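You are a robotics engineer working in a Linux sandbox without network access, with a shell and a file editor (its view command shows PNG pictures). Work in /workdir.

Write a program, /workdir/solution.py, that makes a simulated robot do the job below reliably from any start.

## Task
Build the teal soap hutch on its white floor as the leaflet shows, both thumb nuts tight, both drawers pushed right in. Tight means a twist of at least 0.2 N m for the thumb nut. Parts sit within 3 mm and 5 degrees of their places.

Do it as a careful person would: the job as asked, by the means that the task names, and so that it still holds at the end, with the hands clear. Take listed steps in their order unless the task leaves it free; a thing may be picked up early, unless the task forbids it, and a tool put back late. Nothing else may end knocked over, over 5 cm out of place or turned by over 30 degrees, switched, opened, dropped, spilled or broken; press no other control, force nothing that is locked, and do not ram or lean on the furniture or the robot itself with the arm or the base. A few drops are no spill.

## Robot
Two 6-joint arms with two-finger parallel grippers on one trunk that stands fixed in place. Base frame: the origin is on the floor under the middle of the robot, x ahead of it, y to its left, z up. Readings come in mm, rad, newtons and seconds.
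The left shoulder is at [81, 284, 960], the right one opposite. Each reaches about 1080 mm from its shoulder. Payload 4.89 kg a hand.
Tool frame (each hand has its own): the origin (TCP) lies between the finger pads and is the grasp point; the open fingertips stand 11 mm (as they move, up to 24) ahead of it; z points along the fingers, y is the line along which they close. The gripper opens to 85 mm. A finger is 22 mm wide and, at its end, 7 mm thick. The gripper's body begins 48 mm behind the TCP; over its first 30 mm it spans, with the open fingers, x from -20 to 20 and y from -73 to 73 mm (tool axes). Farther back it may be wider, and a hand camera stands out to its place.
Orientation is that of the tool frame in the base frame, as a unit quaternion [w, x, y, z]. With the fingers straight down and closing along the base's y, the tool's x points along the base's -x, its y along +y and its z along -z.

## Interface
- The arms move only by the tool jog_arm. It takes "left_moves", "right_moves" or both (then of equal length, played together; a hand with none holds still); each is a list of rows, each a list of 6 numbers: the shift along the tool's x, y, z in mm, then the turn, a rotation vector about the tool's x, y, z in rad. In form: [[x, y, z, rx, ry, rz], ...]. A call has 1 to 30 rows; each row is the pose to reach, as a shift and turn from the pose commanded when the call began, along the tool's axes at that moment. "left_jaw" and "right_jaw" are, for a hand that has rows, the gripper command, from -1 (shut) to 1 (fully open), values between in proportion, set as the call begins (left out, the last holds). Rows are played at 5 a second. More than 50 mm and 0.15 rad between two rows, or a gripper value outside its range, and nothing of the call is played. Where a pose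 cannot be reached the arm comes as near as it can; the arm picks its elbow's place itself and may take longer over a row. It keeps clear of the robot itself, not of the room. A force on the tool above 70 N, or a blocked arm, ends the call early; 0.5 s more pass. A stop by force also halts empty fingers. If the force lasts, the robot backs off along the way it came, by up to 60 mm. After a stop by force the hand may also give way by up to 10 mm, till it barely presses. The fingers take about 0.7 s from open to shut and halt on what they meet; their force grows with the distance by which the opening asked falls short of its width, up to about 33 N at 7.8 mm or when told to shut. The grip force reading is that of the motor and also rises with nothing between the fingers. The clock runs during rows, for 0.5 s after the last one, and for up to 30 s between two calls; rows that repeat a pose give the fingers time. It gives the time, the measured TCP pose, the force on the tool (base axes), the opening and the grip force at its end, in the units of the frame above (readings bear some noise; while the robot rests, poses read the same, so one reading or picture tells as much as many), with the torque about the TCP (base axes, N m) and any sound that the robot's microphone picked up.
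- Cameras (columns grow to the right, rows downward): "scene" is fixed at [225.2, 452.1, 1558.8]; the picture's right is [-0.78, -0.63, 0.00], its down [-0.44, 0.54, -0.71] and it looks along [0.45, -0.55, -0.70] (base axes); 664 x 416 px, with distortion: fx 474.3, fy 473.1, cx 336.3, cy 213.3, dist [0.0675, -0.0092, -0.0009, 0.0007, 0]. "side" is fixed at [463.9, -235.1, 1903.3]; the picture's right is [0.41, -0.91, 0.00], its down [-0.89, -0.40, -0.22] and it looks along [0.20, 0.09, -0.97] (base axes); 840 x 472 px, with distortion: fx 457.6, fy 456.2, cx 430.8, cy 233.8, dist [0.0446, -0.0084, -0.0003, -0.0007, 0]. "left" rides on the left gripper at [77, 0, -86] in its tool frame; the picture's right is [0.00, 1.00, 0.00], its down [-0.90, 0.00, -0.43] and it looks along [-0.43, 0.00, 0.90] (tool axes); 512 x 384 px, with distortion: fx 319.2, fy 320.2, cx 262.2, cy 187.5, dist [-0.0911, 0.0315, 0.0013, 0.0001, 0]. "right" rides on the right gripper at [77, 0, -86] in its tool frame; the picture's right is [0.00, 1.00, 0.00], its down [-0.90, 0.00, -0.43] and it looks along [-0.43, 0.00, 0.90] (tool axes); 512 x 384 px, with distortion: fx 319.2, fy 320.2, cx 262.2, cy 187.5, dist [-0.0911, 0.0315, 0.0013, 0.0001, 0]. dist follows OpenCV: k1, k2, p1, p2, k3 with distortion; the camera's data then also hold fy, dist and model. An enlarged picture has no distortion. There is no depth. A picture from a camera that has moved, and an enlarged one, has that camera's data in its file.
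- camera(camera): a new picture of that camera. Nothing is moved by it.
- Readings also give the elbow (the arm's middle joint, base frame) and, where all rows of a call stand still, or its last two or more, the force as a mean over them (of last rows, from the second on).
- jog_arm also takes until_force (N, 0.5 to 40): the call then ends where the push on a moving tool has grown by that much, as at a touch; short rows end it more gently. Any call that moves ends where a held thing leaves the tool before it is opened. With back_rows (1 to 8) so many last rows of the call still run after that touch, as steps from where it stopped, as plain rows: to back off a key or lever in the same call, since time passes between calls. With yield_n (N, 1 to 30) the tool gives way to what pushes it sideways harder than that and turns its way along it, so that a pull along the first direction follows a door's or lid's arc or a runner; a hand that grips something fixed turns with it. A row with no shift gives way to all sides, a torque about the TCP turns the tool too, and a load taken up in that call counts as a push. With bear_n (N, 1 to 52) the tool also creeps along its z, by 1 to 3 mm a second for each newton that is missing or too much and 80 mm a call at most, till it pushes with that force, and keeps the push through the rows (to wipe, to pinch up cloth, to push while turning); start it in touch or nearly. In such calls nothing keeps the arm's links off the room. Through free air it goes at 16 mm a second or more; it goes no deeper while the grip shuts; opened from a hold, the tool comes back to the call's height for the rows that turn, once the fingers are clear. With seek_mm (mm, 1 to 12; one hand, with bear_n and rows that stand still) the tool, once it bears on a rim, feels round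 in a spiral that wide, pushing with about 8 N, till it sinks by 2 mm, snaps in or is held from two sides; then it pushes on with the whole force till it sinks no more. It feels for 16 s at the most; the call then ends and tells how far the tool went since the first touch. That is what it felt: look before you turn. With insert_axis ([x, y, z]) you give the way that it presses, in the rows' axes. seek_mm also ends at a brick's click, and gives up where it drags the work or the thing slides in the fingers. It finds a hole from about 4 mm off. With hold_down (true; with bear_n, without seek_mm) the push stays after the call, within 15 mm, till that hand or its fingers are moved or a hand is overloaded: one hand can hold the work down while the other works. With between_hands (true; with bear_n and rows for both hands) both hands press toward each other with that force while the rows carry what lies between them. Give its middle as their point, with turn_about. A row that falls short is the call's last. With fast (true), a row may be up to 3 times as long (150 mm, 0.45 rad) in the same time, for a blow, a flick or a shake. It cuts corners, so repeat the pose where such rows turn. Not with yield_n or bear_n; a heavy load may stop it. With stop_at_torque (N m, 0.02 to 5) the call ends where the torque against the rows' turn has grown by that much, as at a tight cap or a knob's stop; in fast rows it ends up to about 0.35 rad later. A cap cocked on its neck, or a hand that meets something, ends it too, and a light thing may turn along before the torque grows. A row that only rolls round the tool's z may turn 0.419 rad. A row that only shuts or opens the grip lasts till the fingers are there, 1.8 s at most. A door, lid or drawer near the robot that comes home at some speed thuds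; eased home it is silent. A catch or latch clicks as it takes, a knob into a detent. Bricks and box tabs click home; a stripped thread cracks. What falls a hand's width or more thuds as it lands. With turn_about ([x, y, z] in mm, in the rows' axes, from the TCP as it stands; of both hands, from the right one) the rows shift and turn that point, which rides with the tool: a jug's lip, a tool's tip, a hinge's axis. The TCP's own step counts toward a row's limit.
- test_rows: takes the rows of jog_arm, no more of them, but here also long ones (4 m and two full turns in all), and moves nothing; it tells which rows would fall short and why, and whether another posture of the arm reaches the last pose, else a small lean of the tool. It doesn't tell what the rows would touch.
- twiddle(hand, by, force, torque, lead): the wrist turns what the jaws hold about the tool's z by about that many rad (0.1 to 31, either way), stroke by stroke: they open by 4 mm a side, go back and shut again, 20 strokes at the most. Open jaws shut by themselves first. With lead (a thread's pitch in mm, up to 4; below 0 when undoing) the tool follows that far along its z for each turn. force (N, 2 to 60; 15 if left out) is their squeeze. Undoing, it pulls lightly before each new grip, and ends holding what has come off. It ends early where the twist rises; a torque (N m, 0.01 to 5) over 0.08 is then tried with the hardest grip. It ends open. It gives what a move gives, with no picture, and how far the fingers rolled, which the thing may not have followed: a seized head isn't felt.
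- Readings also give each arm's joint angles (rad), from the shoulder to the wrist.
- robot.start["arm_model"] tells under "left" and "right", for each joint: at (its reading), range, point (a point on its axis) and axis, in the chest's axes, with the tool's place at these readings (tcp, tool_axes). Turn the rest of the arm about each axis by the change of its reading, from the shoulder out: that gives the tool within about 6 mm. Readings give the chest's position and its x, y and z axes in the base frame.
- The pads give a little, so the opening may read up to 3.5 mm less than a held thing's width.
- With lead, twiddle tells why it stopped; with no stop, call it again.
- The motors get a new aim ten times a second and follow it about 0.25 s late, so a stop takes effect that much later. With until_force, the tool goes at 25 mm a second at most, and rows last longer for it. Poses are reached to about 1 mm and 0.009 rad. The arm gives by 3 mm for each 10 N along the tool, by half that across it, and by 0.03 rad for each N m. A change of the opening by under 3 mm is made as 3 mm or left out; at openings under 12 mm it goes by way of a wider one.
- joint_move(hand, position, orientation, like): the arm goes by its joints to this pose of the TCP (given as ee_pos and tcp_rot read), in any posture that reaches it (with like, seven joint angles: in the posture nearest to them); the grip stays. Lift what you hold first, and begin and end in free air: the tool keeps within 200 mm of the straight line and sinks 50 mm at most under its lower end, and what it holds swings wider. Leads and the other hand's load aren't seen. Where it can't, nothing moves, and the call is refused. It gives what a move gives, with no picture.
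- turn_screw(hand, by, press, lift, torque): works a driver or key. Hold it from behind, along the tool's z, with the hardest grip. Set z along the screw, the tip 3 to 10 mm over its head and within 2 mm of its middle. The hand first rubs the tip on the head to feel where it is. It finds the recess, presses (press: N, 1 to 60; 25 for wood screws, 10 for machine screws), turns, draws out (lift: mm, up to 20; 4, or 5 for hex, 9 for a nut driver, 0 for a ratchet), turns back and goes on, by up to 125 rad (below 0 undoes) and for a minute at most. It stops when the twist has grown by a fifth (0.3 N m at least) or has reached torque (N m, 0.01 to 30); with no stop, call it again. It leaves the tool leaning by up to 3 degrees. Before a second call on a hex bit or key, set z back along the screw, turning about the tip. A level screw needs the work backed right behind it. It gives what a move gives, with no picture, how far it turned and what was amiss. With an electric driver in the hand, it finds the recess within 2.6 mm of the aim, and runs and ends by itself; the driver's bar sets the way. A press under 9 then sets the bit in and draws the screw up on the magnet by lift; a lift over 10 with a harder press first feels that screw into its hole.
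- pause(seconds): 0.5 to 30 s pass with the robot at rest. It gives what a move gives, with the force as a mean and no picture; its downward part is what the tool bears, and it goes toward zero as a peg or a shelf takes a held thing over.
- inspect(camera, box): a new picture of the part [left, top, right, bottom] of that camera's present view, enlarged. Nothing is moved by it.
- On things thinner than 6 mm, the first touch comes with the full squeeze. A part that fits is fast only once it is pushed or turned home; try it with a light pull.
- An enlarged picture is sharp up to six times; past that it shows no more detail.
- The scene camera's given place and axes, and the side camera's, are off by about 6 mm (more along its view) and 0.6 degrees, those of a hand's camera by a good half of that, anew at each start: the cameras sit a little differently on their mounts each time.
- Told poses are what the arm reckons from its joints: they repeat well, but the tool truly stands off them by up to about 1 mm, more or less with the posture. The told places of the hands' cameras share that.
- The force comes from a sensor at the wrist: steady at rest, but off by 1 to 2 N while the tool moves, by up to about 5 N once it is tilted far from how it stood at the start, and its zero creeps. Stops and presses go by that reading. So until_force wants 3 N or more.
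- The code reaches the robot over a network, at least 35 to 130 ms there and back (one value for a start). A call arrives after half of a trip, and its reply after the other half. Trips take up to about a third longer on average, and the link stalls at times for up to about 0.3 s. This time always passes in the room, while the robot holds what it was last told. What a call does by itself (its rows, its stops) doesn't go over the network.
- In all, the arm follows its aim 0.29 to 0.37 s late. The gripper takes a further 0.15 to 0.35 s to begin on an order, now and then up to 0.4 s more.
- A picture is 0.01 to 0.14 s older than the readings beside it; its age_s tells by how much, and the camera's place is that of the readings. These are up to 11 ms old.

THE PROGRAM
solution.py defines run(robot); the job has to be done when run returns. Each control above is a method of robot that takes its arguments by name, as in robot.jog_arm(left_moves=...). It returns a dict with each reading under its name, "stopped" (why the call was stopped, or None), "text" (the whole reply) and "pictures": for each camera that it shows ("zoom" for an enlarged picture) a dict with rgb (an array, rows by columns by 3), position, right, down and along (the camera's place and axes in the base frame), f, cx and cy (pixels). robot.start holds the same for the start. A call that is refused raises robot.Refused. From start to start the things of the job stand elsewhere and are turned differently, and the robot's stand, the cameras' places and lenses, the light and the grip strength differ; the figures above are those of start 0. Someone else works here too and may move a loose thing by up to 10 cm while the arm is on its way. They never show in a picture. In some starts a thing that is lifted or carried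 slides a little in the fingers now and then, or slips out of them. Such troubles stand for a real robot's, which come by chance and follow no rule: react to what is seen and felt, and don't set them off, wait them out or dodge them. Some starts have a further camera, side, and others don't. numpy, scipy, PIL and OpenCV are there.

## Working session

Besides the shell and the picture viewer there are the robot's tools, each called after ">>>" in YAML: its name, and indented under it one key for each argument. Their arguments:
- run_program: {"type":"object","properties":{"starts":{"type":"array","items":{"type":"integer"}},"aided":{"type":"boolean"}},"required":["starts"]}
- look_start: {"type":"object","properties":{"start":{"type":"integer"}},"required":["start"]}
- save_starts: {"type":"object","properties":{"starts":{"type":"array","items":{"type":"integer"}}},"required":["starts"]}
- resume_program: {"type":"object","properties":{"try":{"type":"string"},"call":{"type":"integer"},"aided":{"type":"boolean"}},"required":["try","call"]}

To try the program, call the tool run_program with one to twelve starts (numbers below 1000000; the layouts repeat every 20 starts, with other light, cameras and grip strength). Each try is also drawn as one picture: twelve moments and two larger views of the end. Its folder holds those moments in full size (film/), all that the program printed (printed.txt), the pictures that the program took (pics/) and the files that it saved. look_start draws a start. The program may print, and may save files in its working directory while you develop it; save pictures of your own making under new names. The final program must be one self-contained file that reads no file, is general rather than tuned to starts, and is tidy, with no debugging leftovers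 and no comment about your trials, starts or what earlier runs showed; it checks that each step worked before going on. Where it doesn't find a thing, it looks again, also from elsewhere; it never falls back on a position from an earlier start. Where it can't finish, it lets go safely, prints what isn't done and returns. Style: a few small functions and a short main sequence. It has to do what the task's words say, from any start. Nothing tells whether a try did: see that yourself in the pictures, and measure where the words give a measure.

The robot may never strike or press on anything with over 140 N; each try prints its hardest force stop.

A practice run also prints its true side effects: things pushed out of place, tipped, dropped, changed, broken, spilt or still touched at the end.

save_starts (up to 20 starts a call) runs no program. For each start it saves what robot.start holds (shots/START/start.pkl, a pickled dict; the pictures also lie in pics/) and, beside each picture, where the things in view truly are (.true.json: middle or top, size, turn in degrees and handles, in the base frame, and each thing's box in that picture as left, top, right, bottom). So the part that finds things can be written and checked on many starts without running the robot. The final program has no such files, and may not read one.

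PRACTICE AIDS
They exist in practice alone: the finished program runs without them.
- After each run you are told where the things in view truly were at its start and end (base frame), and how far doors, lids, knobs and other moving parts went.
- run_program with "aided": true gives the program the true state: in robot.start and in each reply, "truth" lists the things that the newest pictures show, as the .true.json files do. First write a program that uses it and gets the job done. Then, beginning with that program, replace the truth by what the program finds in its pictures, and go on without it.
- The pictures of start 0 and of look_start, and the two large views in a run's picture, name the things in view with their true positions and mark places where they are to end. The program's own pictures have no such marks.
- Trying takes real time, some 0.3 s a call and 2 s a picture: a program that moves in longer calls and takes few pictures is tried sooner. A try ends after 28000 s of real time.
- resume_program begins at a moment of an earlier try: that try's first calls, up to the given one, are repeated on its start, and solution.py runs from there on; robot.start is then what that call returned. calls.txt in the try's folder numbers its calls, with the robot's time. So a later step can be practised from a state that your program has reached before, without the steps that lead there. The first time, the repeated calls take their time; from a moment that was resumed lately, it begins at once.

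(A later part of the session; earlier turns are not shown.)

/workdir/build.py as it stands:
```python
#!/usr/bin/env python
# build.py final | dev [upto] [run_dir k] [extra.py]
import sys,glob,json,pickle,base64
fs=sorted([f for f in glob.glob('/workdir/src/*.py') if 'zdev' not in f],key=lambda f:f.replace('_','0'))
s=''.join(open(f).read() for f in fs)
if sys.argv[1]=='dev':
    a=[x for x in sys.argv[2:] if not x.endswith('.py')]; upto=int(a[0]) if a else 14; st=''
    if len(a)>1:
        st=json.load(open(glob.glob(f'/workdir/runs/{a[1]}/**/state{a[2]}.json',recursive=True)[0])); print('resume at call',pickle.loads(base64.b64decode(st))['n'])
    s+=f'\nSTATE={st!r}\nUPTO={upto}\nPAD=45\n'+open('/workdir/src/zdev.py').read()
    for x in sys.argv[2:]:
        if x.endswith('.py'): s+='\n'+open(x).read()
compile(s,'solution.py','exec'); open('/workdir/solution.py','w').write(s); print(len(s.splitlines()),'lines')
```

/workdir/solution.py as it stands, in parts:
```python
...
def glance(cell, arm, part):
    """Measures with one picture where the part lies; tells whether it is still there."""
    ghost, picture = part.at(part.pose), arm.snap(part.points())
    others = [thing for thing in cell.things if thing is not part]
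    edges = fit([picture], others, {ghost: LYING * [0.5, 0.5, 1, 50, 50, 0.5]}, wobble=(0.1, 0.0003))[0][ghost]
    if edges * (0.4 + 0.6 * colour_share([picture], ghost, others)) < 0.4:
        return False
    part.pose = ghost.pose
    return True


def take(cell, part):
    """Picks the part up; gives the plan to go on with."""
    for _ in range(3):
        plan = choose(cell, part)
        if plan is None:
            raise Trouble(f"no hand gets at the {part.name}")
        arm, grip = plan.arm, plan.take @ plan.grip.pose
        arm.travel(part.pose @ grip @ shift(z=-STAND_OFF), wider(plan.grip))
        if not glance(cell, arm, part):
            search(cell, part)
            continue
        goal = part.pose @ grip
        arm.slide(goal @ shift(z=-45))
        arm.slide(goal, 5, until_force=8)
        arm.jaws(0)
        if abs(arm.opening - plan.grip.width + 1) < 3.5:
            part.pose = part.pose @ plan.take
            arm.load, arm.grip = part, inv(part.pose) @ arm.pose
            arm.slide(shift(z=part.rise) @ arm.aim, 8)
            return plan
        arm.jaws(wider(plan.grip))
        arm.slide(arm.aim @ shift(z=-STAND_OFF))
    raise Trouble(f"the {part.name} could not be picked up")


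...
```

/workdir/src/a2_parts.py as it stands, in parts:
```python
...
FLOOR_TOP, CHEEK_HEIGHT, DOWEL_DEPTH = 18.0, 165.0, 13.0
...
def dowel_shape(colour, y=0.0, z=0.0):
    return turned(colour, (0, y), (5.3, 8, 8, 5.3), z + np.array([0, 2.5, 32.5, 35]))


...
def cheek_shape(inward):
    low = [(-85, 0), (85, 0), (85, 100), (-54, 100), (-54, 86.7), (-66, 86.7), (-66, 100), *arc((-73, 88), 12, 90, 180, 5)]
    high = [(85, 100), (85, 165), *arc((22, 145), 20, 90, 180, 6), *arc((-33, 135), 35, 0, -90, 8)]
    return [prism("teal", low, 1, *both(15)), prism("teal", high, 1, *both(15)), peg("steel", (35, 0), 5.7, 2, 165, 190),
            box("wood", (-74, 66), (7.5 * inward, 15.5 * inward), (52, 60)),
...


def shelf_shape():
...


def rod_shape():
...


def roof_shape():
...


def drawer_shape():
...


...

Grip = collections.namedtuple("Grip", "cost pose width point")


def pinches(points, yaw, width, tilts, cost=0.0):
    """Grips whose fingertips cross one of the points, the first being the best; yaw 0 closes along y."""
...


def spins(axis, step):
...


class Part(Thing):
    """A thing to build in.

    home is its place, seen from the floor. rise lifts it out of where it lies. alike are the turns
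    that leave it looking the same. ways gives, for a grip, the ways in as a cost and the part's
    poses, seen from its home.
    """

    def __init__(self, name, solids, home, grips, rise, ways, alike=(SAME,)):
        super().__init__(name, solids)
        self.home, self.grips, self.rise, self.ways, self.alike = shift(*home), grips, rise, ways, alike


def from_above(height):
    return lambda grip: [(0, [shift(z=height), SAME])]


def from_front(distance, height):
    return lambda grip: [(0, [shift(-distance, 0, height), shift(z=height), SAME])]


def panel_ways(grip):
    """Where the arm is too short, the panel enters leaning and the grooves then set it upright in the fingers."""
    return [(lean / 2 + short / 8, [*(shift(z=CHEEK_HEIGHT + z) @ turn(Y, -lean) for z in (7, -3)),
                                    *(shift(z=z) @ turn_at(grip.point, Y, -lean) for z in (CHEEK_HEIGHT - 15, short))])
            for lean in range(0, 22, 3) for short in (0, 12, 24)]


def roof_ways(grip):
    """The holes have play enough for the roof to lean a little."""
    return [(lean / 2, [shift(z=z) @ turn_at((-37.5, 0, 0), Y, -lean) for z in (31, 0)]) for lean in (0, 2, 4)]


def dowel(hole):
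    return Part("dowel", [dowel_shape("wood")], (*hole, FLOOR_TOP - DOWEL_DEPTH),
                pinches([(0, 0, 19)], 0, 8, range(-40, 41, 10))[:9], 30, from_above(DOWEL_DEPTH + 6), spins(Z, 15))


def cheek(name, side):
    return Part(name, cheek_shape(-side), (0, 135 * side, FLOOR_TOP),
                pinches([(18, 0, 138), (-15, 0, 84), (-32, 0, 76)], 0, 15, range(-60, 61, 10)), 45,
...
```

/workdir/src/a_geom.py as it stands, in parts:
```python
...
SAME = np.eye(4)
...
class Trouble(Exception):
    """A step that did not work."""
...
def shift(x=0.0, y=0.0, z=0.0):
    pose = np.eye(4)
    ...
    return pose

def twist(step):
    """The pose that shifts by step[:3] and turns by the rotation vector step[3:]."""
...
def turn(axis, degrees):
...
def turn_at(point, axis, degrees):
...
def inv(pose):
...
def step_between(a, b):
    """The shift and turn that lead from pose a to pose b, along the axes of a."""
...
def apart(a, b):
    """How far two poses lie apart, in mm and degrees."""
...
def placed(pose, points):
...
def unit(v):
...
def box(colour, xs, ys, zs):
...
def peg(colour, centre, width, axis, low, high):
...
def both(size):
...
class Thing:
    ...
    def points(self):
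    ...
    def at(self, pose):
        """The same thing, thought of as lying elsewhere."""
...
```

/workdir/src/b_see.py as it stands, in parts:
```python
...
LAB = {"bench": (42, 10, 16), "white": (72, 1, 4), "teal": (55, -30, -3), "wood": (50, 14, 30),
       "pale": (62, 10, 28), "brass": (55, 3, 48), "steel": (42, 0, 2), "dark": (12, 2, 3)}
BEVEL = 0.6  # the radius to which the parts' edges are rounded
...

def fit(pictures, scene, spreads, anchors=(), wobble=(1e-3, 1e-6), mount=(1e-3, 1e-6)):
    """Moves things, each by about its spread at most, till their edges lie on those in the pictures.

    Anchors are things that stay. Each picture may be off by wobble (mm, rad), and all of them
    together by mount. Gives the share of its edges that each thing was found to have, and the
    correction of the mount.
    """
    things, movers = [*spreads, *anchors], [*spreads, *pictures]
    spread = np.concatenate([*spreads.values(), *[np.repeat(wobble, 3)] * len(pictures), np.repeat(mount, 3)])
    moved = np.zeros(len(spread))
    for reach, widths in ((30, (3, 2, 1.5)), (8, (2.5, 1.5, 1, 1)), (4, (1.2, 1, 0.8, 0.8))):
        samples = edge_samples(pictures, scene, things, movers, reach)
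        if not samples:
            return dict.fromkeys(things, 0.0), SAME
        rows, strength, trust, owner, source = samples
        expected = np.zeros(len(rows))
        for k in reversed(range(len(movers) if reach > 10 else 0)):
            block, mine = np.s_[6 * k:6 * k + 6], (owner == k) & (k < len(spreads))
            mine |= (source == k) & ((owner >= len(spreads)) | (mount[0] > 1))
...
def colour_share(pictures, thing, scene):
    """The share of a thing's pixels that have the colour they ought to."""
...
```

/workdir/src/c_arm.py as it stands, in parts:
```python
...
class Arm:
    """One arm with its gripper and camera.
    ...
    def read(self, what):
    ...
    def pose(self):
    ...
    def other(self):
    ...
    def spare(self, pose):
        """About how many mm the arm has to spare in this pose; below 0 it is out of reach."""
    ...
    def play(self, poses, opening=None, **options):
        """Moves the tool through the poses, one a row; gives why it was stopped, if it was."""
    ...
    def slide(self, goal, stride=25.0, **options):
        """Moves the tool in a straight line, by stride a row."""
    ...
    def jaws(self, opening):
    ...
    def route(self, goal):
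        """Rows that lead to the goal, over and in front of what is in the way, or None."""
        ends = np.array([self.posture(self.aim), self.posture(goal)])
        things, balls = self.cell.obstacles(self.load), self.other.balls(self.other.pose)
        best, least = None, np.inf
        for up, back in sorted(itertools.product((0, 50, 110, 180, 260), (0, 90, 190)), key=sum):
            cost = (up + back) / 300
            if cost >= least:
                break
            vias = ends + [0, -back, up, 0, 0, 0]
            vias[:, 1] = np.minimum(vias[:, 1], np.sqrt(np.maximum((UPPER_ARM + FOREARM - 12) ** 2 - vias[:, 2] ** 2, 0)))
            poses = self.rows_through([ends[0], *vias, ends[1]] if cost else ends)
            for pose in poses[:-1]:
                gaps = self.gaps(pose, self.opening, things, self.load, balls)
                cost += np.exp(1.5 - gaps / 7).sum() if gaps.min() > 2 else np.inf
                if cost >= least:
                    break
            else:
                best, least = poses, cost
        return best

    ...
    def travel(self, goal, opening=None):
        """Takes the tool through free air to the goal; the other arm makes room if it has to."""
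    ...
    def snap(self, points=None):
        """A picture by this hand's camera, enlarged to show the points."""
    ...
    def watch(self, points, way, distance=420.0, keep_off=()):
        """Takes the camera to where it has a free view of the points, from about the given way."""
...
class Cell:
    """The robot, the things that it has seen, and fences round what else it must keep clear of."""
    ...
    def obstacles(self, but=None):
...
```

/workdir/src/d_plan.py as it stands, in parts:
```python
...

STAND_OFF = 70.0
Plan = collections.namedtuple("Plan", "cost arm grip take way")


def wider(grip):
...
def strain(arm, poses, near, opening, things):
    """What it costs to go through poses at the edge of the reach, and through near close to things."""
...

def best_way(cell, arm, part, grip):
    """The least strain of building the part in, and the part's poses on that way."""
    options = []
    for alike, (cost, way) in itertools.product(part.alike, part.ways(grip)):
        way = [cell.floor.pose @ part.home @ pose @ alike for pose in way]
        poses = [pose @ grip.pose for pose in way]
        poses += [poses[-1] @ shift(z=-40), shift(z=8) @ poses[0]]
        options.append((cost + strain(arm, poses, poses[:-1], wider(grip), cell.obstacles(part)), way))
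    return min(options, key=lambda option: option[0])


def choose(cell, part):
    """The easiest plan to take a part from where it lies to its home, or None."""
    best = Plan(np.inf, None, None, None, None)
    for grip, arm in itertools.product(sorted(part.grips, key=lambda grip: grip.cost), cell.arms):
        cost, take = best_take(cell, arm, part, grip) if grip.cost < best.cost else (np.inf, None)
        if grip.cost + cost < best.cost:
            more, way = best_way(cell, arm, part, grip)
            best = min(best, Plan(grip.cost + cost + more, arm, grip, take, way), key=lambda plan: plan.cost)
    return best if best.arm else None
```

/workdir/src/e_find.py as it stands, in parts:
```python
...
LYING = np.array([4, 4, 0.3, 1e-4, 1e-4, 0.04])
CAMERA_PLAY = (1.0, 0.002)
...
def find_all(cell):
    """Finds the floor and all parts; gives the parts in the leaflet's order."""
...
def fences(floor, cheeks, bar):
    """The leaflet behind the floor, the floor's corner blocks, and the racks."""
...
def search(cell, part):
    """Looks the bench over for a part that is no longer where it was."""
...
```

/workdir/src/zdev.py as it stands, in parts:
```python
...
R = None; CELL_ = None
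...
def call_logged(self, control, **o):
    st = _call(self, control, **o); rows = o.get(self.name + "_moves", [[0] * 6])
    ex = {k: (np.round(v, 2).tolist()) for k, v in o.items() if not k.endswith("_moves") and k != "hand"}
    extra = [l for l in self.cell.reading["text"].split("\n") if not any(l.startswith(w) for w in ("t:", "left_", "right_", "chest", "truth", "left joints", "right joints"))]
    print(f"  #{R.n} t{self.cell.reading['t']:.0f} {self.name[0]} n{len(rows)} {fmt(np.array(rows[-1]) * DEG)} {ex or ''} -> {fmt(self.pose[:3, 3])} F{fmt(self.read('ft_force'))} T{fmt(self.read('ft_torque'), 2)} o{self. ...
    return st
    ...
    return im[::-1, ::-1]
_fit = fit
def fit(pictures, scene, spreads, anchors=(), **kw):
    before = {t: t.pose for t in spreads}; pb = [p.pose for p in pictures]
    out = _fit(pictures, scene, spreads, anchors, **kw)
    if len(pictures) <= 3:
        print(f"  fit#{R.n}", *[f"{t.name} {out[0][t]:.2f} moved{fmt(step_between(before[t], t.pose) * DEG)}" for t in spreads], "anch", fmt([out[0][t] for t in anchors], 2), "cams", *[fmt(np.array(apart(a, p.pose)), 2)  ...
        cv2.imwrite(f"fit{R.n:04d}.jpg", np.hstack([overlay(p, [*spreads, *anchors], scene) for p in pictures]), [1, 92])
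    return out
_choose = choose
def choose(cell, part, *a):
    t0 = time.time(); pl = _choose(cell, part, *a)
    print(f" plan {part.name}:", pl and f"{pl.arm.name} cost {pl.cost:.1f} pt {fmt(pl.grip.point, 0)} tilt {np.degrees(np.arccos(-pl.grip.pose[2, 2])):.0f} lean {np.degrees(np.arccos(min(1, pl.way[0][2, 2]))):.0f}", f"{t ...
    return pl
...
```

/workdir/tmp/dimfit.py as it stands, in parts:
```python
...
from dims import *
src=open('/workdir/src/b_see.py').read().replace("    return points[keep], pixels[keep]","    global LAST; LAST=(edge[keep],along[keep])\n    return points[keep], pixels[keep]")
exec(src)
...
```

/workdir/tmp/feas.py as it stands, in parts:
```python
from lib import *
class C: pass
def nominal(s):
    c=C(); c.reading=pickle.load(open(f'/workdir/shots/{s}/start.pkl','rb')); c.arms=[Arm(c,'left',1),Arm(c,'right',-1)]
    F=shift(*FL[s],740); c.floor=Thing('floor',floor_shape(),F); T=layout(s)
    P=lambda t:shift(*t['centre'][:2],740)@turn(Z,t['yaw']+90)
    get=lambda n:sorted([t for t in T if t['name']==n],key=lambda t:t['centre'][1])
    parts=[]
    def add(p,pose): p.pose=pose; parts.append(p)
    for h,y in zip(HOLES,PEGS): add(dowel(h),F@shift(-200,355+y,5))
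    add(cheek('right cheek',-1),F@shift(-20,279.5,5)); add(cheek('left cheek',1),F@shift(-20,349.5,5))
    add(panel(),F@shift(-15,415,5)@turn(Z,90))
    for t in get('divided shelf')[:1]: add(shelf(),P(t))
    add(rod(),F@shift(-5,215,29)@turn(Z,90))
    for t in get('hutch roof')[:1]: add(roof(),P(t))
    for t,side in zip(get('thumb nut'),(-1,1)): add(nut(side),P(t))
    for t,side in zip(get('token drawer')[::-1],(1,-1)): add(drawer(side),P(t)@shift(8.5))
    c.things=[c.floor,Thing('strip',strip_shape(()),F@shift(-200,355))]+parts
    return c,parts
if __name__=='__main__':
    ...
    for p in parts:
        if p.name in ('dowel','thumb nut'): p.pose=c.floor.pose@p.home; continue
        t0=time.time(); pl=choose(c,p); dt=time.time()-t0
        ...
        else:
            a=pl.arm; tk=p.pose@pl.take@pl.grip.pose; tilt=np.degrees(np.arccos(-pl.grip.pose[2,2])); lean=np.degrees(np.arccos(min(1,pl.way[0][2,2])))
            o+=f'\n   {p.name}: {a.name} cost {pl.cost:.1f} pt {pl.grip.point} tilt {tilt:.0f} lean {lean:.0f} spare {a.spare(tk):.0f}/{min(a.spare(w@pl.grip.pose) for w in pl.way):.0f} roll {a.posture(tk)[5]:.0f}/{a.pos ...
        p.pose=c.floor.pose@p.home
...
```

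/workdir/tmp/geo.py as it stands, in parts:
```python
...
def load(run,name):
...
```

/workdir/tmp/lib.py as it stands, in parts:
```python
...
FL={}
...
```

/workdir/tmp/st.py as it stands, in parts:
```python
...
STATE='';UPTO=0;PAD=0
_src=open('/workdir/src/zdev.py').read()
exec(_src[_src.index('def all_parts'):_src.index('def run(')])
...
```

View /workdir/tmp/m1.png

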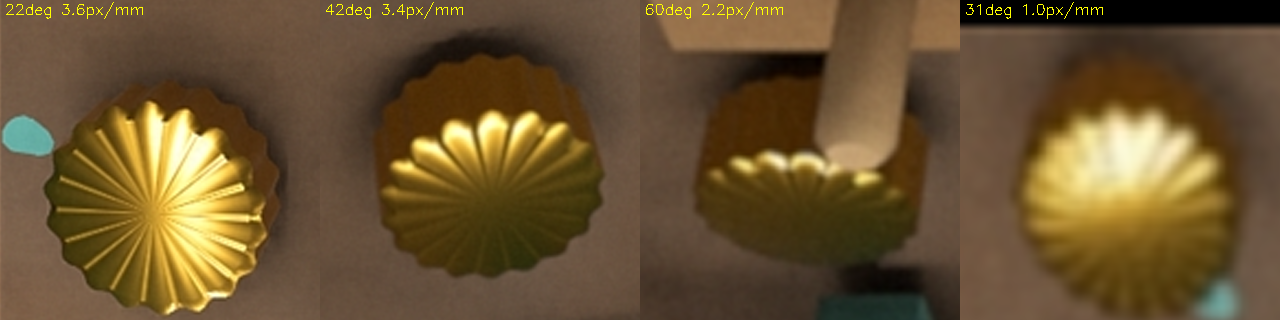

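```bash
cd /workdir && python - <<'E'
p='src/a2_parts.py'; s=open(p).read()
a=s.index('class Part(Thing)'); 
s=s[:a]+'''class Part(Thing):
    """A thing to build in.

    home is its place, seen from the floor. rise lifts it out of where it lies. alike are the turns
    that leave it looking the same. ways gives the ways in for a grip.
    """

    def __init__(self, name, solids, home, grips, rise, ways, alike=(SAME,)):
        super().__init__(name, solids)
        self.home, self.grips, self.rise, self.ways, self.alike = shift(*home), grips, rise, ways, alike


def from_above(height):
    return lambda grip: [Way(0, [shift(z=height), shift(z=height - 12), SAME])]


def from_front(start, height, end):
    return lambda grip: [Way(0, [*(shift(-x, 0, height) for x in (start, start - 16, end + 10, end)), shift(-end)])]


def panel_ways(grip):
    """Where the arm is too short, the panel enters leaning, and the loosened fingers push it upright."""
    mouth = shift(z=CHEEK_HEIGHT)
    return [*(Way(short / 8, [shift(z=7) @ mouth, shift(z=-7) @ mouth, shift(z=short)]) for short in (0, 12, 24, 36)),
            *(Way(20 + lean / 2, [shift(z=z) @ mouth @ turn(Y, -lean) for z in (8, -1)], [mouth @ turn_at(grip.point, Y, -lean)])
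              for lean in range(6, 25, 3))]


def roof_ways(grip):
    """The holes have play enough for the roof to lean a little."""
    return [Way(lean / 2, [shift(z=z) @ turn_at((-37.5, 0, 0), Y, -lean) for z in (31, 19, 0)]) for lean in (0, 2, 4)]


def nut_ways(grip):
    """The hand screws the nut down in strokes, the longer the better."""
    return [Way(120 / half, [shift(z=z) @ turn(Z, half) for z in (16, 7)], [turn(Z, half * k) for k in (1, 0.5, 0, -0.5, -1)])
            for half in (30, 45, 60)]


def dowel(hole):
    return Part("dowel", [dowel_shape("wood")], (*hole, FLOOR_TOP - DOWEL_DEPTH),
                pinches([(0, 0, 17)], 0, 8, range(-40, 41, 10))[:9], 30, from_above(DOWEL_DEPTH + 6), spins(Z, 15))


def cheek(name, side):
    return Part(name, cheek_shape(-side), (0, 135 * side, FLOOR_TOP),
                pinches([(14, 0, 126), (-15, 0, 74), (-32, 0, 68)], 0, 15, range(-60, 61, 10)), 45,
                from_above(35 - DOWEL_DEPTH + 6))


def panel():
    return Part("back panel", [box("white", both(6), both(265), (0, 162.5))], (73.8, 0, FLOOR_TOP),
                [grip for y in range(-60, 61, 20) for z, cost in ((126, 0), (134, 0.5), (142, 1.5))
                 for grip in pinches([(0, y, z)], 90, 6, range(-60, 61, 10), cost + (y / 30) ** 2)],
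                45, panel_ways, spins(Z, 180))


def shelf():
    return Part("shelf", shelf_shape(), (-7, 0, FLOOR_TOP + 60),
                pinches([(x, 0, 13) for x in (0, 15, -15, 30, -25)], 0, 9, range(-30, 31, 10)), 30, from_front(163, 4, 0))


def rod():
    return Part("rod", rod_shape(), (-60, 0, FLOOR_TOP + 91.5),
                [grip for y in (0, -30, 30) for grip in pinches([(0, y, -14)], 90, 9.5, range(-40, 41, 10), abs(y) / 30)], 30,
                lambda grip: [Way(roll / 40, [shift(z=z) @ turn(Y, -roll) for z in (20, 0)]) for roll in (0, 15, 30, 45)],
                spins(Z, 180))


def roof():
    tilts = range(-50, 51, 10)
    return Part("roof", roof_shape(), (47.5, 0, FLOOR_TOP + CHEEK_HEIGHT),
                [grip for y in range(-90, 91, 30) for grip in pinches([(33, y, 19)], 90, 9, tilts, (y / 40) ** 2)
                 + pinches([(0, y, 3.5)], 90, 75, tilts, 1 + (y / 40) ** 2)], 30, roof_ways)


def nut(side):
    return Part("thumb nut", [peg("bronze", (0, 0), 27, 2, 0, 15), peg("brass", (0, 0), 27, 2, 15, 16)],
                (35, 135 * side, FLOOR_TOP + CHEEK_HEIGHT + 15),
                pinches([(0, 0, 4)], 0, 27, range(-40, 41, 10))[:9], 30, nut_ways, spins(Z, 15))


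def drawer(side):
    return Part("drawer", drawer_shape(), (-7, 65.75 * side, FLOOR_TOP),
                pinches([(-72.5, y, 16) for y in (25, -25)], 90, 9, range(-30, 31, 10)), 30, from_front(163, 3, 55))
'''
s=s.replace('''Grip = collections.namedtuple("Grip", "cost pose width point")
''','''# A grip is the tool's pose, seen from the part. A way holds the part's poses, seen from its home:
# first those while it is held, then those that the hand goes on to as if it still held it.
Grip = collections.namedtuple("Grip", "cost pose width point")
Way = collections.namedtuple("Way", "cost held after", defaults=[()])
''')
open(p,'w').write(s)

p='src/b_see.py'; s=open(p).read()
s=s.replace('''"brass": (55, 3, 48), "steel"''','''"brass": (55, 3, 48), "bronze": (28, 8, 28), "steel"''')
s=s.replace('''def fit(pictures, scene, spreads, anchors=(), wobble=(1e-3, 1e-6), mount=(1e-3, 1e-6)):''','''def fit(pictures, scene, spreads, anchors=(), wobble=(1e-3, 1e-6), mount=(1e-3, 1e-6), sweep=30):''')
s=s.replace('''together by mount. Gives''','''together by mount. Edges are sought within sweep pixels. Gives''')
s=s.replace('((30, (3, 2, 1.5))','((sweep, (3, 2, 1.5))')
open(p,'w').write(s)

p='src/c_arm.py'; s=open(p).read()
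s=s.replace('''cost += np.exp(1.5 - gaps / 7).sum() if''','''cost += np.exp(1.5 - gaps / (11 if self.load else 7)).sum() if''')
open(p,'w').write(s)

p='src/d_plan.py'; s=open(p).read()
a=s.index('def best_way'); b=s.index('def choose')
s=s[:a]+'''def best_way(cell, arm, part, grip):
    """The easiest way in for a part in this grip, in the base frame."""
    options = []
    for alike, way in itertools.product(part.alike, part.ways(grip)):
        held, after = ([cell.floor.pose @ part.home @ pose @ alike for pose in poses] for poses in way[1:])
        near = [pose @ grip.pose for pose in held + after]
        near.append(near[-1] @ shift(z=-40))
        cost = way.cost + strain(arm, near + [READY @ near[0]], near, wider(grip), cell.obstacles(part))
        options.append(Way(cost, held, after))
    return min(options, key=lambda way: way.cost)


'''+s[b:]
s=s.replace('''            more, way = best_way(cell, arm, part, grip)
            best = min(best, Plan(grip.cost + cost + more, arm''','''            way = best_way(cell, arm, part, grip)
            best = min(best, Plan(grip.cost + cost + way.cost, arm''')
s=s.replace('STAND_OFF = 70.0\n','STAND_OFF = 70.0\nREADY = shift(-15, 0, 28)  # leaves room for a part that has slid down in the fingers\n')
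open(p,'w').write(s)

p='src/zdev.py'; s=open(p).read()
s=s.replace("pl.way[0][2, 2]","pl.way.held[0][2, 2]")
open(p,'w').write(s)
p='tmp/feas.py'; s=open(p).read()
s=s.replace("pl.way[0][2,2]","pl.way.held[0][2,2]").replace("for w in pl.way)","for w in pl.way.held+pl.way.after)").replace("pl.way[-1]","pl.way.held[-1]").replace("if p.name in ('dowel','thumb nut')","if p.name in ('dowel',) or (ONLY and p.name not in ONLY)").replace("class C: pass","class C: pass\nimport os; ONLY=[x for x in os.environ.get('ONLY','').split(',') if x]")
s=s.replace("    return c,parts","    c.fences=fences(c.floor,parts[4:6],parts[8]); c.fences=[t.at(t.pose.copy()) for t in c.fences]; c.obstacles=lambda but=None:[t for t in c.things if t is not but]+c.fences\n    return c,parts")
s=s.replace("c.arms=[Arm(c,'left',1),Arm(c,'right',-1)]","c.arms=[Arm(c,'left',1),Arm(c,'right',-1)]")
s=s.replace("{dt:.1f}s'","end {step_between(c.floor.pose@p.home,pl.way.held[-1])[2]:.0f} {dt:.1f}s'")
open(p,'w').write(s)
E
cd tmp && (ONLY="back panel,thumb nut,right cheek,left cheek" python feas.py 0 2 5 & ONLY="back panel,thumb nut,right cheek,left cheek" python feas.py 12 16 18; wait)
```

```text
12 (900, -180)
   right cheek: right cost 2.1 pt [-32.   0.  68.] tilt 30 lean 0 spare 74/221 roll -26/2 end 0 0.2s
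   left cheek: left cost 2.0 pt [ 14.   0. 126.] tilt 40 lean 0 spare 188/67 roll 7/19 end 0 0.1s
   back panel: right cost 39.7 pt [  0. -60. 126.] tilt 50 lean 18 spare 34/28 roll -28/107 end 164 4.0s
   thumb nut: right cost 6.4 pt [0. 0. 4.] tilt 40 lean 0 spare 246/75 roll -9/67 end 7 2.0s
   thumb nut: right cost 8.1 pt [0. 0. 4.] tilt 40 lean 0 spare 172/38 roll -15/45 end 7 1.6s
16 (900, -80)
   right cheek: right cost 3.9 pt [-32.   0.  68.] tilt 50 lean 0 spare 43/241 roll -26/-4 end 0 0.2s
   left cheek: left cost 1.3 pt [ 14.   0. 126.] tilt 30 lean 0 spare 184/87 roll 1/15 end 0 0.1s
   back panel: left cost 43.2 pt [  0. -60. 126.] tilt 50 lean 24 spare 241/12 roll -3/-80 end 164 2.7s
   thumb nut: right cost 6.5 pt [0. 0. 4.] tilt 40 lean 0 spare 228/67 roll -18/78 end 7 1.8s
   thumb nut: left cost 7.8 pt [0. 0. 4.] tilt 40 lean 0 spare 243/47 roll -28/28 end 7 1.4s
18 (900, -130)
   right cheek: right cost 2.5 pt [-32.   0.  68.] tilt 40 lean 0 spare 64/242 roll -27/-1 end 0 0.1s
   left cheek: left cost 1.5 pt [ 14.   0. 126.] tilt 30 lean 0 spare 172/64 roll 5/18 end 0 0.1s
   back panel: NONE
   thumb nut: right cost 6.5 pt [0. 0. 4.] tilt 40 lean 0 spare 225/67 roll 41/83 end 7 2.0s
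   thumb nut: left cost 8.7 pt [0. 0. 4.] tilt 40 lean 0 spare 274/62 roll -10/16 end 7 1.5s
0 (850, -130)
   right cheek: right cost 2.0 pt [-32.   0.  68.] tilt 30 lean 0 spare 80/260 roll -30/-2 end 0 0.1s
   left cheek: left cost 1.0 pt [ 14.   0. 126.] tilt 20 lean 0 spare 183/73 roll 5/20 end 0 0.1s
   back panel: right cost 17.6 pt [  0.  40. 134.] tilt 60 lean 0 spare 20/15 roll -27/104 end 0 5.7s
   thumb nut: right cost 6.3 pt [0. 0. 4.] tilt 40 lean 0 spare 251/116 roll -19/83 end 7 3.0s
   thumb nut: left cost 7.1 pt [0. 0. 4.] tilt 40 lean 0 spare 225/80 roll -0/33 end 7 1.8s
2 (850, -80)
   right cheek: right cost 2.4 pt [-32.   0.  68.] tilt 40 lean 0 spare 66/277 roll -31/-5 end 0 0.2s
   left cheek: left cost 0.9 pt [ 14.   0. 126.] tilt 20 lean 0 spare 195/96 roll 1/16 end 0 0.1s
   back panel: left cost 33.7 pt [  0. -40. 126.] tilt 50 lean 15 spare 241/28 roll -3/-77 end 164 4.4s
   thumb nut: right cost 6.3 pt [0. 0. 4.] tilt 40 lean 0 spare 254/115 roll 43/79 end 7 2.5s
   thumb nut: left cost 6.8 pt [0. 0. 4.] tilt 40 lean 0 spare 221/55 roll 18/46 end 7 1.7s
5 (850, -280)
   right cheek: right cost 0.9 pt [ 14.   0. 126.] tilt 20 lean 0 spare 96/182 roll -20/10 end 0 0.1s
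   left cheek: right cost 1.3 pt [ 14.   0. 126.] tilt 30 lean 0 spare 89/169 roll -24/-10 end 0 0.2s
   back panel: right cost 18.0 pt [  0. -40. 126.] tilt 50 lean 0 spare 68/5 roll 158/-75 end 0 14.8s
   thumb nut: right cost 6.1 pt [0. 0. 4.] tilt 0 lean 0 spare 250/56 roll 45/9 end 7 2.9s
   thumb nut: right cost 6.6 pt [0. 0. 4.] tilt 40 lean 0 spare 294/94 roll -13/72 end 7 2.4s
```

```bash
cd /workdir/tmp && cat > t2.py <<'E'
from feas import *
for s in (2,0,5,12,16,18):
    c,parts=nominal(s); p=parts[6]; H=c.floor.pose@p.home@shift(z=165)
    print(s,FL[s])
    for lean in (0,6,12,18,24,30):
        o=f'  lean {lean:2d}'
        for name,W in (('entry',lambda g:shift(z=8)@turn(Y,-lean)),('after',lambda g:shift(3,0,-5)@turn_at(g.point,Y,-lean))):
            best=[]
            for y in (-40,-20,0,20,40):
              for z in (126,):
                for g in pinches([(0,y,z)],90,6,range(-70,71,10)):
                    for a in c.arms:
                        best.append((a.spare(H@W(g)@g.pose),a.name[0],y,round(np.degrees(np.arcsin(g.pose[1,2])))))
            o+=f' | {name} '+' '.join(f'{b[0]:.0f}{b[1]} y{b[2]} t{b[3]}' for b in [max(best),max(b for b in best if b[2]==0 and abs(b[3])<=50)])
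        print(o)
E
python t2.py
```

```text
2 (850, -80)
  lean  0 | entry 19r y-40 t60 4r y0 t50 | after 20r y-40 t60 5r y0 t50
  lean  6 | entry 50r y-40 t60 37r y0 t50 | after 38r y-40 t60 26r y0 t50
  lean 12 | entry 75r y-40 t50 70r y0 t50 | after 56r y-40 t60 46r y0 t50
  lean 18 | entry 109r y-40 t50 103r y0 t50 | after 71r y-40 t50 65r y0 t50
  lean 24 | entry 138r y-40 t40 134r y0 t50 | after 90r y-40 t50 83r y0 t50
  lean 30 | entry 172r y-40 t40 162r y0 t40 | after 108r y-40 t40 99r y0 t50
0 (850, -130)
  lean  0 | entry 20r y-40 t70 8r y0 t50 | after 21r y-40 t70 9r y0 t50
  lean  6 | entry 50r y0 t60 42r y0 t50 | after 38r y0 t60 31r y0 t50
  lean 12 | entry 78r y-40 t50 76r y0 t50 | after 56r y-20 t60 52r y0 t50
  lean 18 | entry 112r y-40 t50 110r y0 t50 | after 75r y-40 t50 72r y0 t50
  lean 24 | entry 145r y-40 t40 140r y0 t40 | after 95r y-40 t40 91r y0 t50
  lean 30 | entry 180r y-40 t40 173r y0 t40 | after 116r y-40 t40 110r y0 t40
5 (850, -280)
  lean  0 | entry 9r y40 t60 1r y0 t50 | after 10r y40 t60 3r y0 t50
  lean  6 | entry 41r y40 t60 36r y0 t50 | after 30r y40 t60 26r y0 t50
  lean 12 | entry 76r y40 t50 73r y0 t40 | after 52r y40 t50 49r y0 t40
  lean 18 | entry 112r y40 t40 111r y0 t40 | after 75r y40 t40 75r y0 t30
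  lean 24 | entry 151r y-40 t20 151r y0 t30 | after 101r y-40 t20 101r y0 t30
  lean 30 | entry 191r y-40 t20 189r y0 t30 | after 128r y-40 t20 126r y0 t20
12 (900, -180)
  lean  0 | entry -23r y40 t70 -39r y0 t50 | after -22r y40 t70 -37r y0 t50
  lean  6 | entry 5r y40 t70 -4r y0 t50 | after -7r y40 t70 -15r y0 t50
  lean 12 | entry 34r y40 t60 31r y0 t50 | after 8r y20 t60 7r y0 t50
  lean 18 | entry 66r y-20 t50 66r y0 t50 | after 28r y-40 t40 27r y0 t50
  lean 24 | entry 102r y-40 t40 99r y0 t40 | after 51r y-40 t40 48r y0 t40
  lean 30 | entry 138r y-40 t30 134r y0 t40 | after 74r y-40 t30 69r y0 t30
16 (900, -80)
  lean  0 | entry -19r y0 t70 -43r y0 t50 | after -19r y0 t70 -42r y0 t50
  lean  6 | entry 7r y0 t70 -10r y0 t50 | after -5r y-20 t70 -21r y0 t50
  lean 12 | entry 33r y-40 t60 23r y0 t50 | after 8r y-20 t70 -2r y0 t50
  lean 18 | entry 63r y-40 t60 55r y0 t50 | after 24r y-40 t60 17r y0 t50
  lean 24 | entry 93r y-40 t50 86r y0 t50 | after 41r y-40 t50 35r y0 t50
  lean 30 | entry 124r y-40 t40 116r y0 t50 | after 60r y-40 t40 52r y0 t40
18 (900, -130)
  lean  0 | entry -20r y40 t70 -40r y0 t50 | after -19r y40 t70 -38r y0 t50
  lean  6 | entry 7r y40 t70 -5r y0 t50 | after -5r y40 t70 -17r y0 t50
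  lean 12 | entry 34r y-20 t60 29r y0 t50 | after 8r y-20 t60 4r y0 t50
  lean 18 | entry 65r y-40 t50 62r y0 t50 | after 27r y-40 t50 24r y0 t50
  lean 24 | entry 98r y-40 t50 94r y0 t50 | after 47r y-40 t40 43r y0 t50
  lean 30 | entry 132r y-40 t40 126r y0 t40 | after 68r y-40 t40 62r y0 t40
```

```bash
cd /workdir && python - <<'E'
p='src/a2_parts.py'; s=open(p).read()
a=s.index('def panel_ways'); b=s.index('def roof_ways')
s=s[:a]+'''def panel_ways(grip):
    """The arms are too short to hold the panel upright over its grooves. It is set into their mouths
    leaning, drawn against their front walls, and then pushed upright by the loosened fingers."""
    steps = [shift(x, 0, CHEEK_HEIGHT + z) for x, z in ((2, 8), (2, -1.5), (-1, -3), (4, -6))]
    return [Way(lean / 3, [step @ turn_at(-3 * X, Y, -lean) for step in steps[:3]], [steps[3] @ turn_at(grip.point, Y, -lean - 9)])
            for lean in range(9, 28, 3)]


'''+s[b:]
s=s.replace('''for y in range(-60, 61, 20) for z, cost in ((126, 0), (134, 0.5), (142, 1.5))
                 for grip in pinches([(0, y, z)], 90, 6, range(-60, 61, 10), cost + (y / 30) ** 2)]''','''for y in range(-60, 61, 20) for grip in pinches([(0, y, 126), (0, y, 136)], 90, 6, range(-70, 71, 10), (y / 30) ** 2)]''')
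open(p,'w').write(s)
E
cd tmp && (ONLY="back panel" python feas.py 0 2 5 & ONLY="back panel" python feas.py 12 16 18; wait)
```

```text
12 (900, -180)
   back panel: right cost 14.7 pt [  0. -60. 126.] tilt 50 lean 15 spare 34/45 roll -28/106 end 163 2.9s
16 (900, -80)
   back panel: left cost 13.3 pt [  0. -20. 126.] tilt 40 lean 27 spare 257/24 roll -3/-76 end 163 2.5s
18 (900, -130)
   back panel: left cost 17.6 pt [  0.  60. 126.] tilt 40 lean 27 spare 288/20 roll 0/-75 end 163 1.9s
0 (850, -130)
   back panel: left cost 11.0 pt [  0. -20. 126.] tilt 40 lean 24 spare 296/40 roll 0/-71 end 163 4.2s
2 (850, -80)
   back panel: left cost 9.2 pt [  0. -20. 126.] tilt 40 lean 18 spare 286/45 roll -4/-75 end 163 4.6s
5 (850, -280)
   back panel: right cost 5.4 pt [  0.   0. 126.] tilt 40 lean 9 spare 81/51 roll 154/-75 end 162 9.8s
```

```bash
cd /workdir && cat > src/f_build.py <<'E'


# ---------------------------------------------------------------- taking a part

def glance(cell, arm, part):
    """Measures with one picture where the part lies; tells whether it is still there."""
    ghost, picture = part.at(part.pose), arm.snap(part.points())
    others = [thing for thing in cell.things if thing is not part]
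    edges = fit([picture], others, {ghost: LYING * [0.5, 0.5, 1, 50, 50, 0.5]}, wobble=(0.1, 0.0003))[0][ghost]
    if edges * (0.4 + 0.6 * colour_share([picture], ghost, others)) < 0.4:
        return False
    part.pose = ghost.pose
    return True


def grasp(arm, grip):
    """Shuts the fingers; tells whether the part is between them."""
    arm.jaws(0)
    return abs(arm.opening - grip.width + 1) < 3.5


def take(cell, part):
    """Picks the part up; gives the plan to go on with."""
    for _ in range(3):
        plan = choose(cell, part)
        if plan is None:
            raise Trouble(f"no hand gets at the {part.name}")
        arm, grip = plan.arm, plan.take @ plan.grip.pose
        arm.travel(part.pose @ grip @ shift(z=-STAND_OFF), wider(plan.grip))
        if not glance(cell, arm, part):
            search(cell, part)
            continue
        goal = part.pose @ grip
        arm.slide(goal @ shift(z=-48))
        arm.slide(goal, 5, until_force=8)
        if grasp(arm, plan.grip):
            part.pose = part.pose @ plan.take
            arm.load, arm.grip = part, inv(part.pose) @ arm.pose
            arm.slide(shift(z=part.rise) @ arm.aim, 10)
            return plan
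        arm.jaws(wider(plan.grip))
        arm.slide(arm.aim @ shift(z=-STAND_OFF))
    raise Trouble(f"the {part.name} could not be picked up")


# ---------------------------------------------------------------- putting a part in

SEATED = np.array([1.5, 1.5, 3, 0.005, 0.005, 0.005])
NUDGES = [(0, 0), (0, 0), (0, 1), (0, -1), (1, 0), (-1, 0)]


def surroundings(part, poses):
    """Points that a picture has to hold to show a part in these poses with what is next to it."""
    rim = part.corners + 15 * np.sign(part.corners - part.corners.mean(0))
    return np.vstack([placed(pose, rim) for pose in poses])


def offset(part, pose):
    """How far the part lies from a pose, at its worst point."""
    return min(np.linalg.norm(part.points() - part.at(pose @ alike).points(), axis=1).max() for alike in part.alike)


def measure(cell, part, guesses, spread):
    """Measures the part against the hutch with both cameras, from the guess that fits best."""
    pictures = [arm.snap(surroundings(part, guesses)) for arm in cell.arms]
    others, options = [thing for thing in cell.things if thing is not part], []
    for k, guess in enumerate(guesses):
        ghost, views = part.at(guess), [copy.copy(picture) for picture in pictures]
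        edges = fit(views, others, {ghost: spread}, cell.hutch, wobble=CAMERA_PLAY)[0][ghost]
        options.append((edges * (0.4 + 0.6 * colour_share(views, ghost, others)) - 0.01 * k, ghost.pose))
    score, part.pose = max(options, key=lambda option: option[0])
    return score


def measure_grip(cell, arm, falls):
    """Finds how the load sits in the fingers, had it slid down by about one of these distances."""
    across, part = np.abs(arm.grip[:3, 1]), arm.load
    spread = np.r_[2.5 - 1.3 * across, 0.005 + 0.025 * across] * (1 + (len(falls) > 1) * np.r_[1 - across, across])
    measure(cell, part, [shift(z=-fall) @ part.pose for fall in falls], spread)
    arm.grip = inv(part.pose) @ arm.pose


def present(cell, plan, part):
    """Carries the part to near its place, where the other hand's camera sees both."""
    arm, way = plan.arm, plan.way
    arm.travel(READY @ way.held[0] @ arm.grip)
    side = arm.pose[:3, 1] * np.sign(arm.pose[:3, 1] @ (part.pose[:3, 3] - arm.other.shoulder[:3, 3]))
    arm.other.watch(surroundings(part, [part.pose, cell.floor.pose @ part.home]), unit(side * [1, 1, 0]) - 0.6 * Z,
                    keep_off=[pose @ arm.grip for pose in way.held + way.after])


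def line_up(cell, plan, part):
    """Holds the part right at the start of its way in; gives that way."""
    arm = plan.arm
    measure_grip(cell, arm, (0, 10, 20))
    way = best_way(cell, arm, part, plan.grip._replace(pose=arm.grip))
    for _ in range(4):
        arm.slide(way.held[0] @ arm.grip, 8)
        measure_grip(cell, arm, (0,))
        if offset(part, way.held[0]) < 1.5:
            break
    return way


def follow(arm, poses):
    """Leads the load gently through the poses; gives those that it got to."""
    for k, pose in enumerate(poses):
        stride = np.clip(apart(arm.load.pose, pose)[0] / 10, 1.2, 5)
        if arm.slide(pose @ arm.grip, stride, until_force=7) and offset(arm.load, pose) > 2.5:
            return poses[:k]
    return poses


def screw_on(arm, grip, stroke):
    """Turns the nut down, stroke by stroke, till it is tight."""
    hand = arm.grip
    for _ in range(40):
        rows = [arm.aim] * 3
        for a, b in zip(stroke, stroke[1:]):
            rows += [a @ twist(step_between(a, b) * k / 4) @ hand for k in (1, 2, 3, 4)]
        if arm.load:
            rows[3:] = [shift(z=arm.load.pose[2, 3] - stroke[0][2, 3] - 1) @ row for row in rows[3:]]
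        arm.load = None
        if arm.play(rows, 0, stop_at_torque=0.3):
            return
        arm.play([arm.aim] * 2 + [pose @ hand for pose in stroke[::-1]][1:], None) if 0 else None
        arm.play([arm.aim] * 3 + rows[-2:2:-1] + [stroke[0] @ hand], wider(grip))
        arm.slide(stroke[0] @ hand)


def let_go(plan, part, way):
    """Sets the part down and opens the fingers; gives the poses in which it may then be."""
    arm = plan.arm
    if part.name == "back panel":
        arm.load = None
        arm.jaws(wider(plan.grip))
        arm.slide(way.after[0] @ arm.grip, 3, until_force=6)
        return [arm.cell.floor.pose @ part.home, arm.cell.floor.pose @ part.home @ shift(z=CHEEK_HEIGHT)]
    arm.slide(shift(z=-6 if way.after else -3) @ arm.aim, 1, until_force=4)
    if way.after:
        screw_on(arm, plan.grip, way.after)
        part.pose = way.after[0]
    arm.load = None
    arm.jaws(wider(plan.grip))
    return [part.pose]


def put_in(cell, plan, part):
    arm = plan.arm
    present(cell, plan, part)
    for nudge in NUDGES:
        way = line_up(cell, plan, part)
        reached = follow(arm, [shift(*nudge) @ pose for pose in way.held])
        if len(reached) == len(way.held):
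            guesses = let_go(plan, part, way)
            arm.slide(arm.aim @ shift(z=-40), 10)
            measure(cell, part, guesses, SEATED)
            return
        for pose in [*reached[::-1], READY @ way.held[0]]:
            arm.slide(pose @ arm.grip, 8)
    raise Trouble(f"the {part.name} does not go in")


def push_home(cell, part):
    """Eases a drawer in with the fingertips, one on each side of its knob."""
    options = []
    for arm, grip in itertools.product(cell.arms, pinches([(-80, 0, 24)], 0, 26, range(-70, 71, 10))):
        near = [shift(-16) @ part.pose @ grip.pose, shift(-8) @ cell.floor.pose @ part.home @ grip.pose]
        options.append((strain(arm, near, near, wider(grip), cell.obstacles(part)) + (grip.pose[0, 2] < 0.5) * 99, arm, grip, near))
    _, arm, grip, near = min(options, key=lambda option: option[0])
    arm.travel(near[0], wider(grip))
    arm.slide(near[1], 3, until_force=8)
    arm.slide(shift(16) @ arm.aim, 1.5, until_force=8)
    arm.slide(shift(-40, 0, 10) @ arm.aim, 10)
    measure(cell, part, [cell.floor.pose @ part.home], SEATED[[2, 0, 1, 3, 4, 5]])


def build_in(cell, part):
    put_in(cell, take(cell, part), part)
    home = cell.floor.pose @ part.home
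    if part.name == "drawer":
        push_home(cell, part)
    if offset(part, home) > 4:
        raise Trouble(f"the {part.name} is not in its place")
    if offset(part, home) < 1.2:
        part.pose = home
    cell.hutch.append(part)


def run(robot):
    cell = Cell(robot)
    for part in find_all(cell):
        build_in(cell, part)
E
python - <<'E'
p='/workdir/src/f_build.py'; s=open(p).read()
s=s.replace("        arm.play([arm.aim] * 2 + [pose @ hand for pose in stroke[::-1]][1:], None) if 0 else None\n","")
open(p,'w').write(s)
p='/workdir/src/zdev.py'; s=open(p).read()
s=s.replace('''cv2.imwrite(f"fit{R.n:04d}.jpg",''','''FITS[R.n] = max(FITS.get(R.n, 0), sum(out[0][t] for t in spreads))
        if FITS[R.n] == sum(out[0][t] for t in spreads): cv2.imwrite(f"fit{R.n:04d}.jpg",''')
s=s.replace("_fit = fit\n","_fit = fit; FITS = {}\n")
s=s.replace('''if not any(l.startswith(w) for w in ("t:",''','''if not any(l.startswith(w) for w in ("stopped", "t:",''')
s=s.replace("{st or ''}","{(st or '')[:22] + (st or '')[28:75]}")
open(p,'w').write(s)
E
python build.py dev 14 014_start0 6
```

```text
resume at call 152
1241 lines
```

>>> resume_program:
  try: "014_start0"
  call: 152

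```text
start 0: the program ran to its end; ended at 333 s after 22 calls; force stops 0; side effects: hutch back is still touched; picture: runs/016_start0/film.png
truly, at the start (base frame, mm): hutch dowel middle [650.0, 279.0, 762.0], turned -90.0 degrees; hutch dowel middle [650.0, 243.0, 762.0], turned -90.0 degrees; hutch dowel middle [650.0, 207.0, 762.0], turned -90.0 degrees; hutch dowel middle [650.0, 171.0, 762.0], turned -90.0 degrees; left cheek middle [830.0, 216.0, 840.0], turned -90.0 degrees; right cheek middle [830.0, 154.0, 840.0], turned -90.0 degrees; back panel middle [835.0, 285.0, 826.0], turned 0.0 degrees; divided shelf middle [920.0, -451.0, 761.0], turned -101.0 degrees; token drawer middle [712.0, -386.0, 765.0], turned -87.0 degrees; token drawer middle [730.0, -624.0, 765.0], turned -2.0 degrees; gallery rod middle [845.0, 85.0, 769.0], turned 0.0 degrees; hutch roof middle [669.0, -140.0, 761.0], turned -91.0 degrees; thumb nut middle [684.0, 69.0, 748.0], turned -171.0 degrees; thumb nut middle [703.0, 151.0, 748.0], turned 168.0 degrees
truly, at the end (base frame, mm): hutch dowel middle [809.0, 4.0, 775.0], turned -120.0 degrees; hutch dowel middle [848.0, -260.0, 775.0], turned 8.0 degrees; hutch dowel middle [943.0, -248.0, 769.0], turned -148.0 degrees; left cheek middle [858.0, 16.0, 866.0], turned -82.0 degrees; right cheek middle [896.0, -242.0, 867.0], turned -82.0 degrees; back panel middle [927.0, -101.0, 1012.0], turned -82.0 degrees; divided shelf middle [920.0, -451.0, 761.0], turned -101.0 degrees; token drawer middle [712.0, -386.0, 765.0], turned -87.0 degrees; token drawer middle [730.0, -624.0, 765.0], turned -2.0 degrees; gallery rod middle [845.0, 85.0, 769.0], turned 0.0 degrees; hutch roof middle [669.0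, -140.0, 761.0], turned -91.0 degrees; thumb nut middle [684.0, 69.0, 748.0], turned -171.0 degrees; thumb nut middle [703.0, 151.0, 748.0], turned 168.0 degrees; hutch floor middle [851.0, -130.0, 755.0], turned -90.0 degrees; soap hutch leaflet middle [1140.0, -342.0, 873.0], turned -90.0 degrees
                                                                                                                                                                                                                                                                                                                                                                                                                                                                                                                                                                                                                                                                                                                                                                                                                                                                                                                                                                                                                                                                                                                                                                                                                                                                                                                                                                                                                                                                                                                                                                                                                                                                                                                                                                                                                                                                                                                                                                                                                                                                                                                                                                                   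                                                                                                                          
FAILED #174   File "solution.py", line 1236, in run
    build_in(cell, parts[k])
    ~~~~~~~~^^^^^^^^^^^^^^^^
  File "solution.py", line 1139, in build_in
    raise Trouble(f"the {part.name} is not in its place")
<run_path>.Trouble: the back panel is not in its place
 real 76s
```

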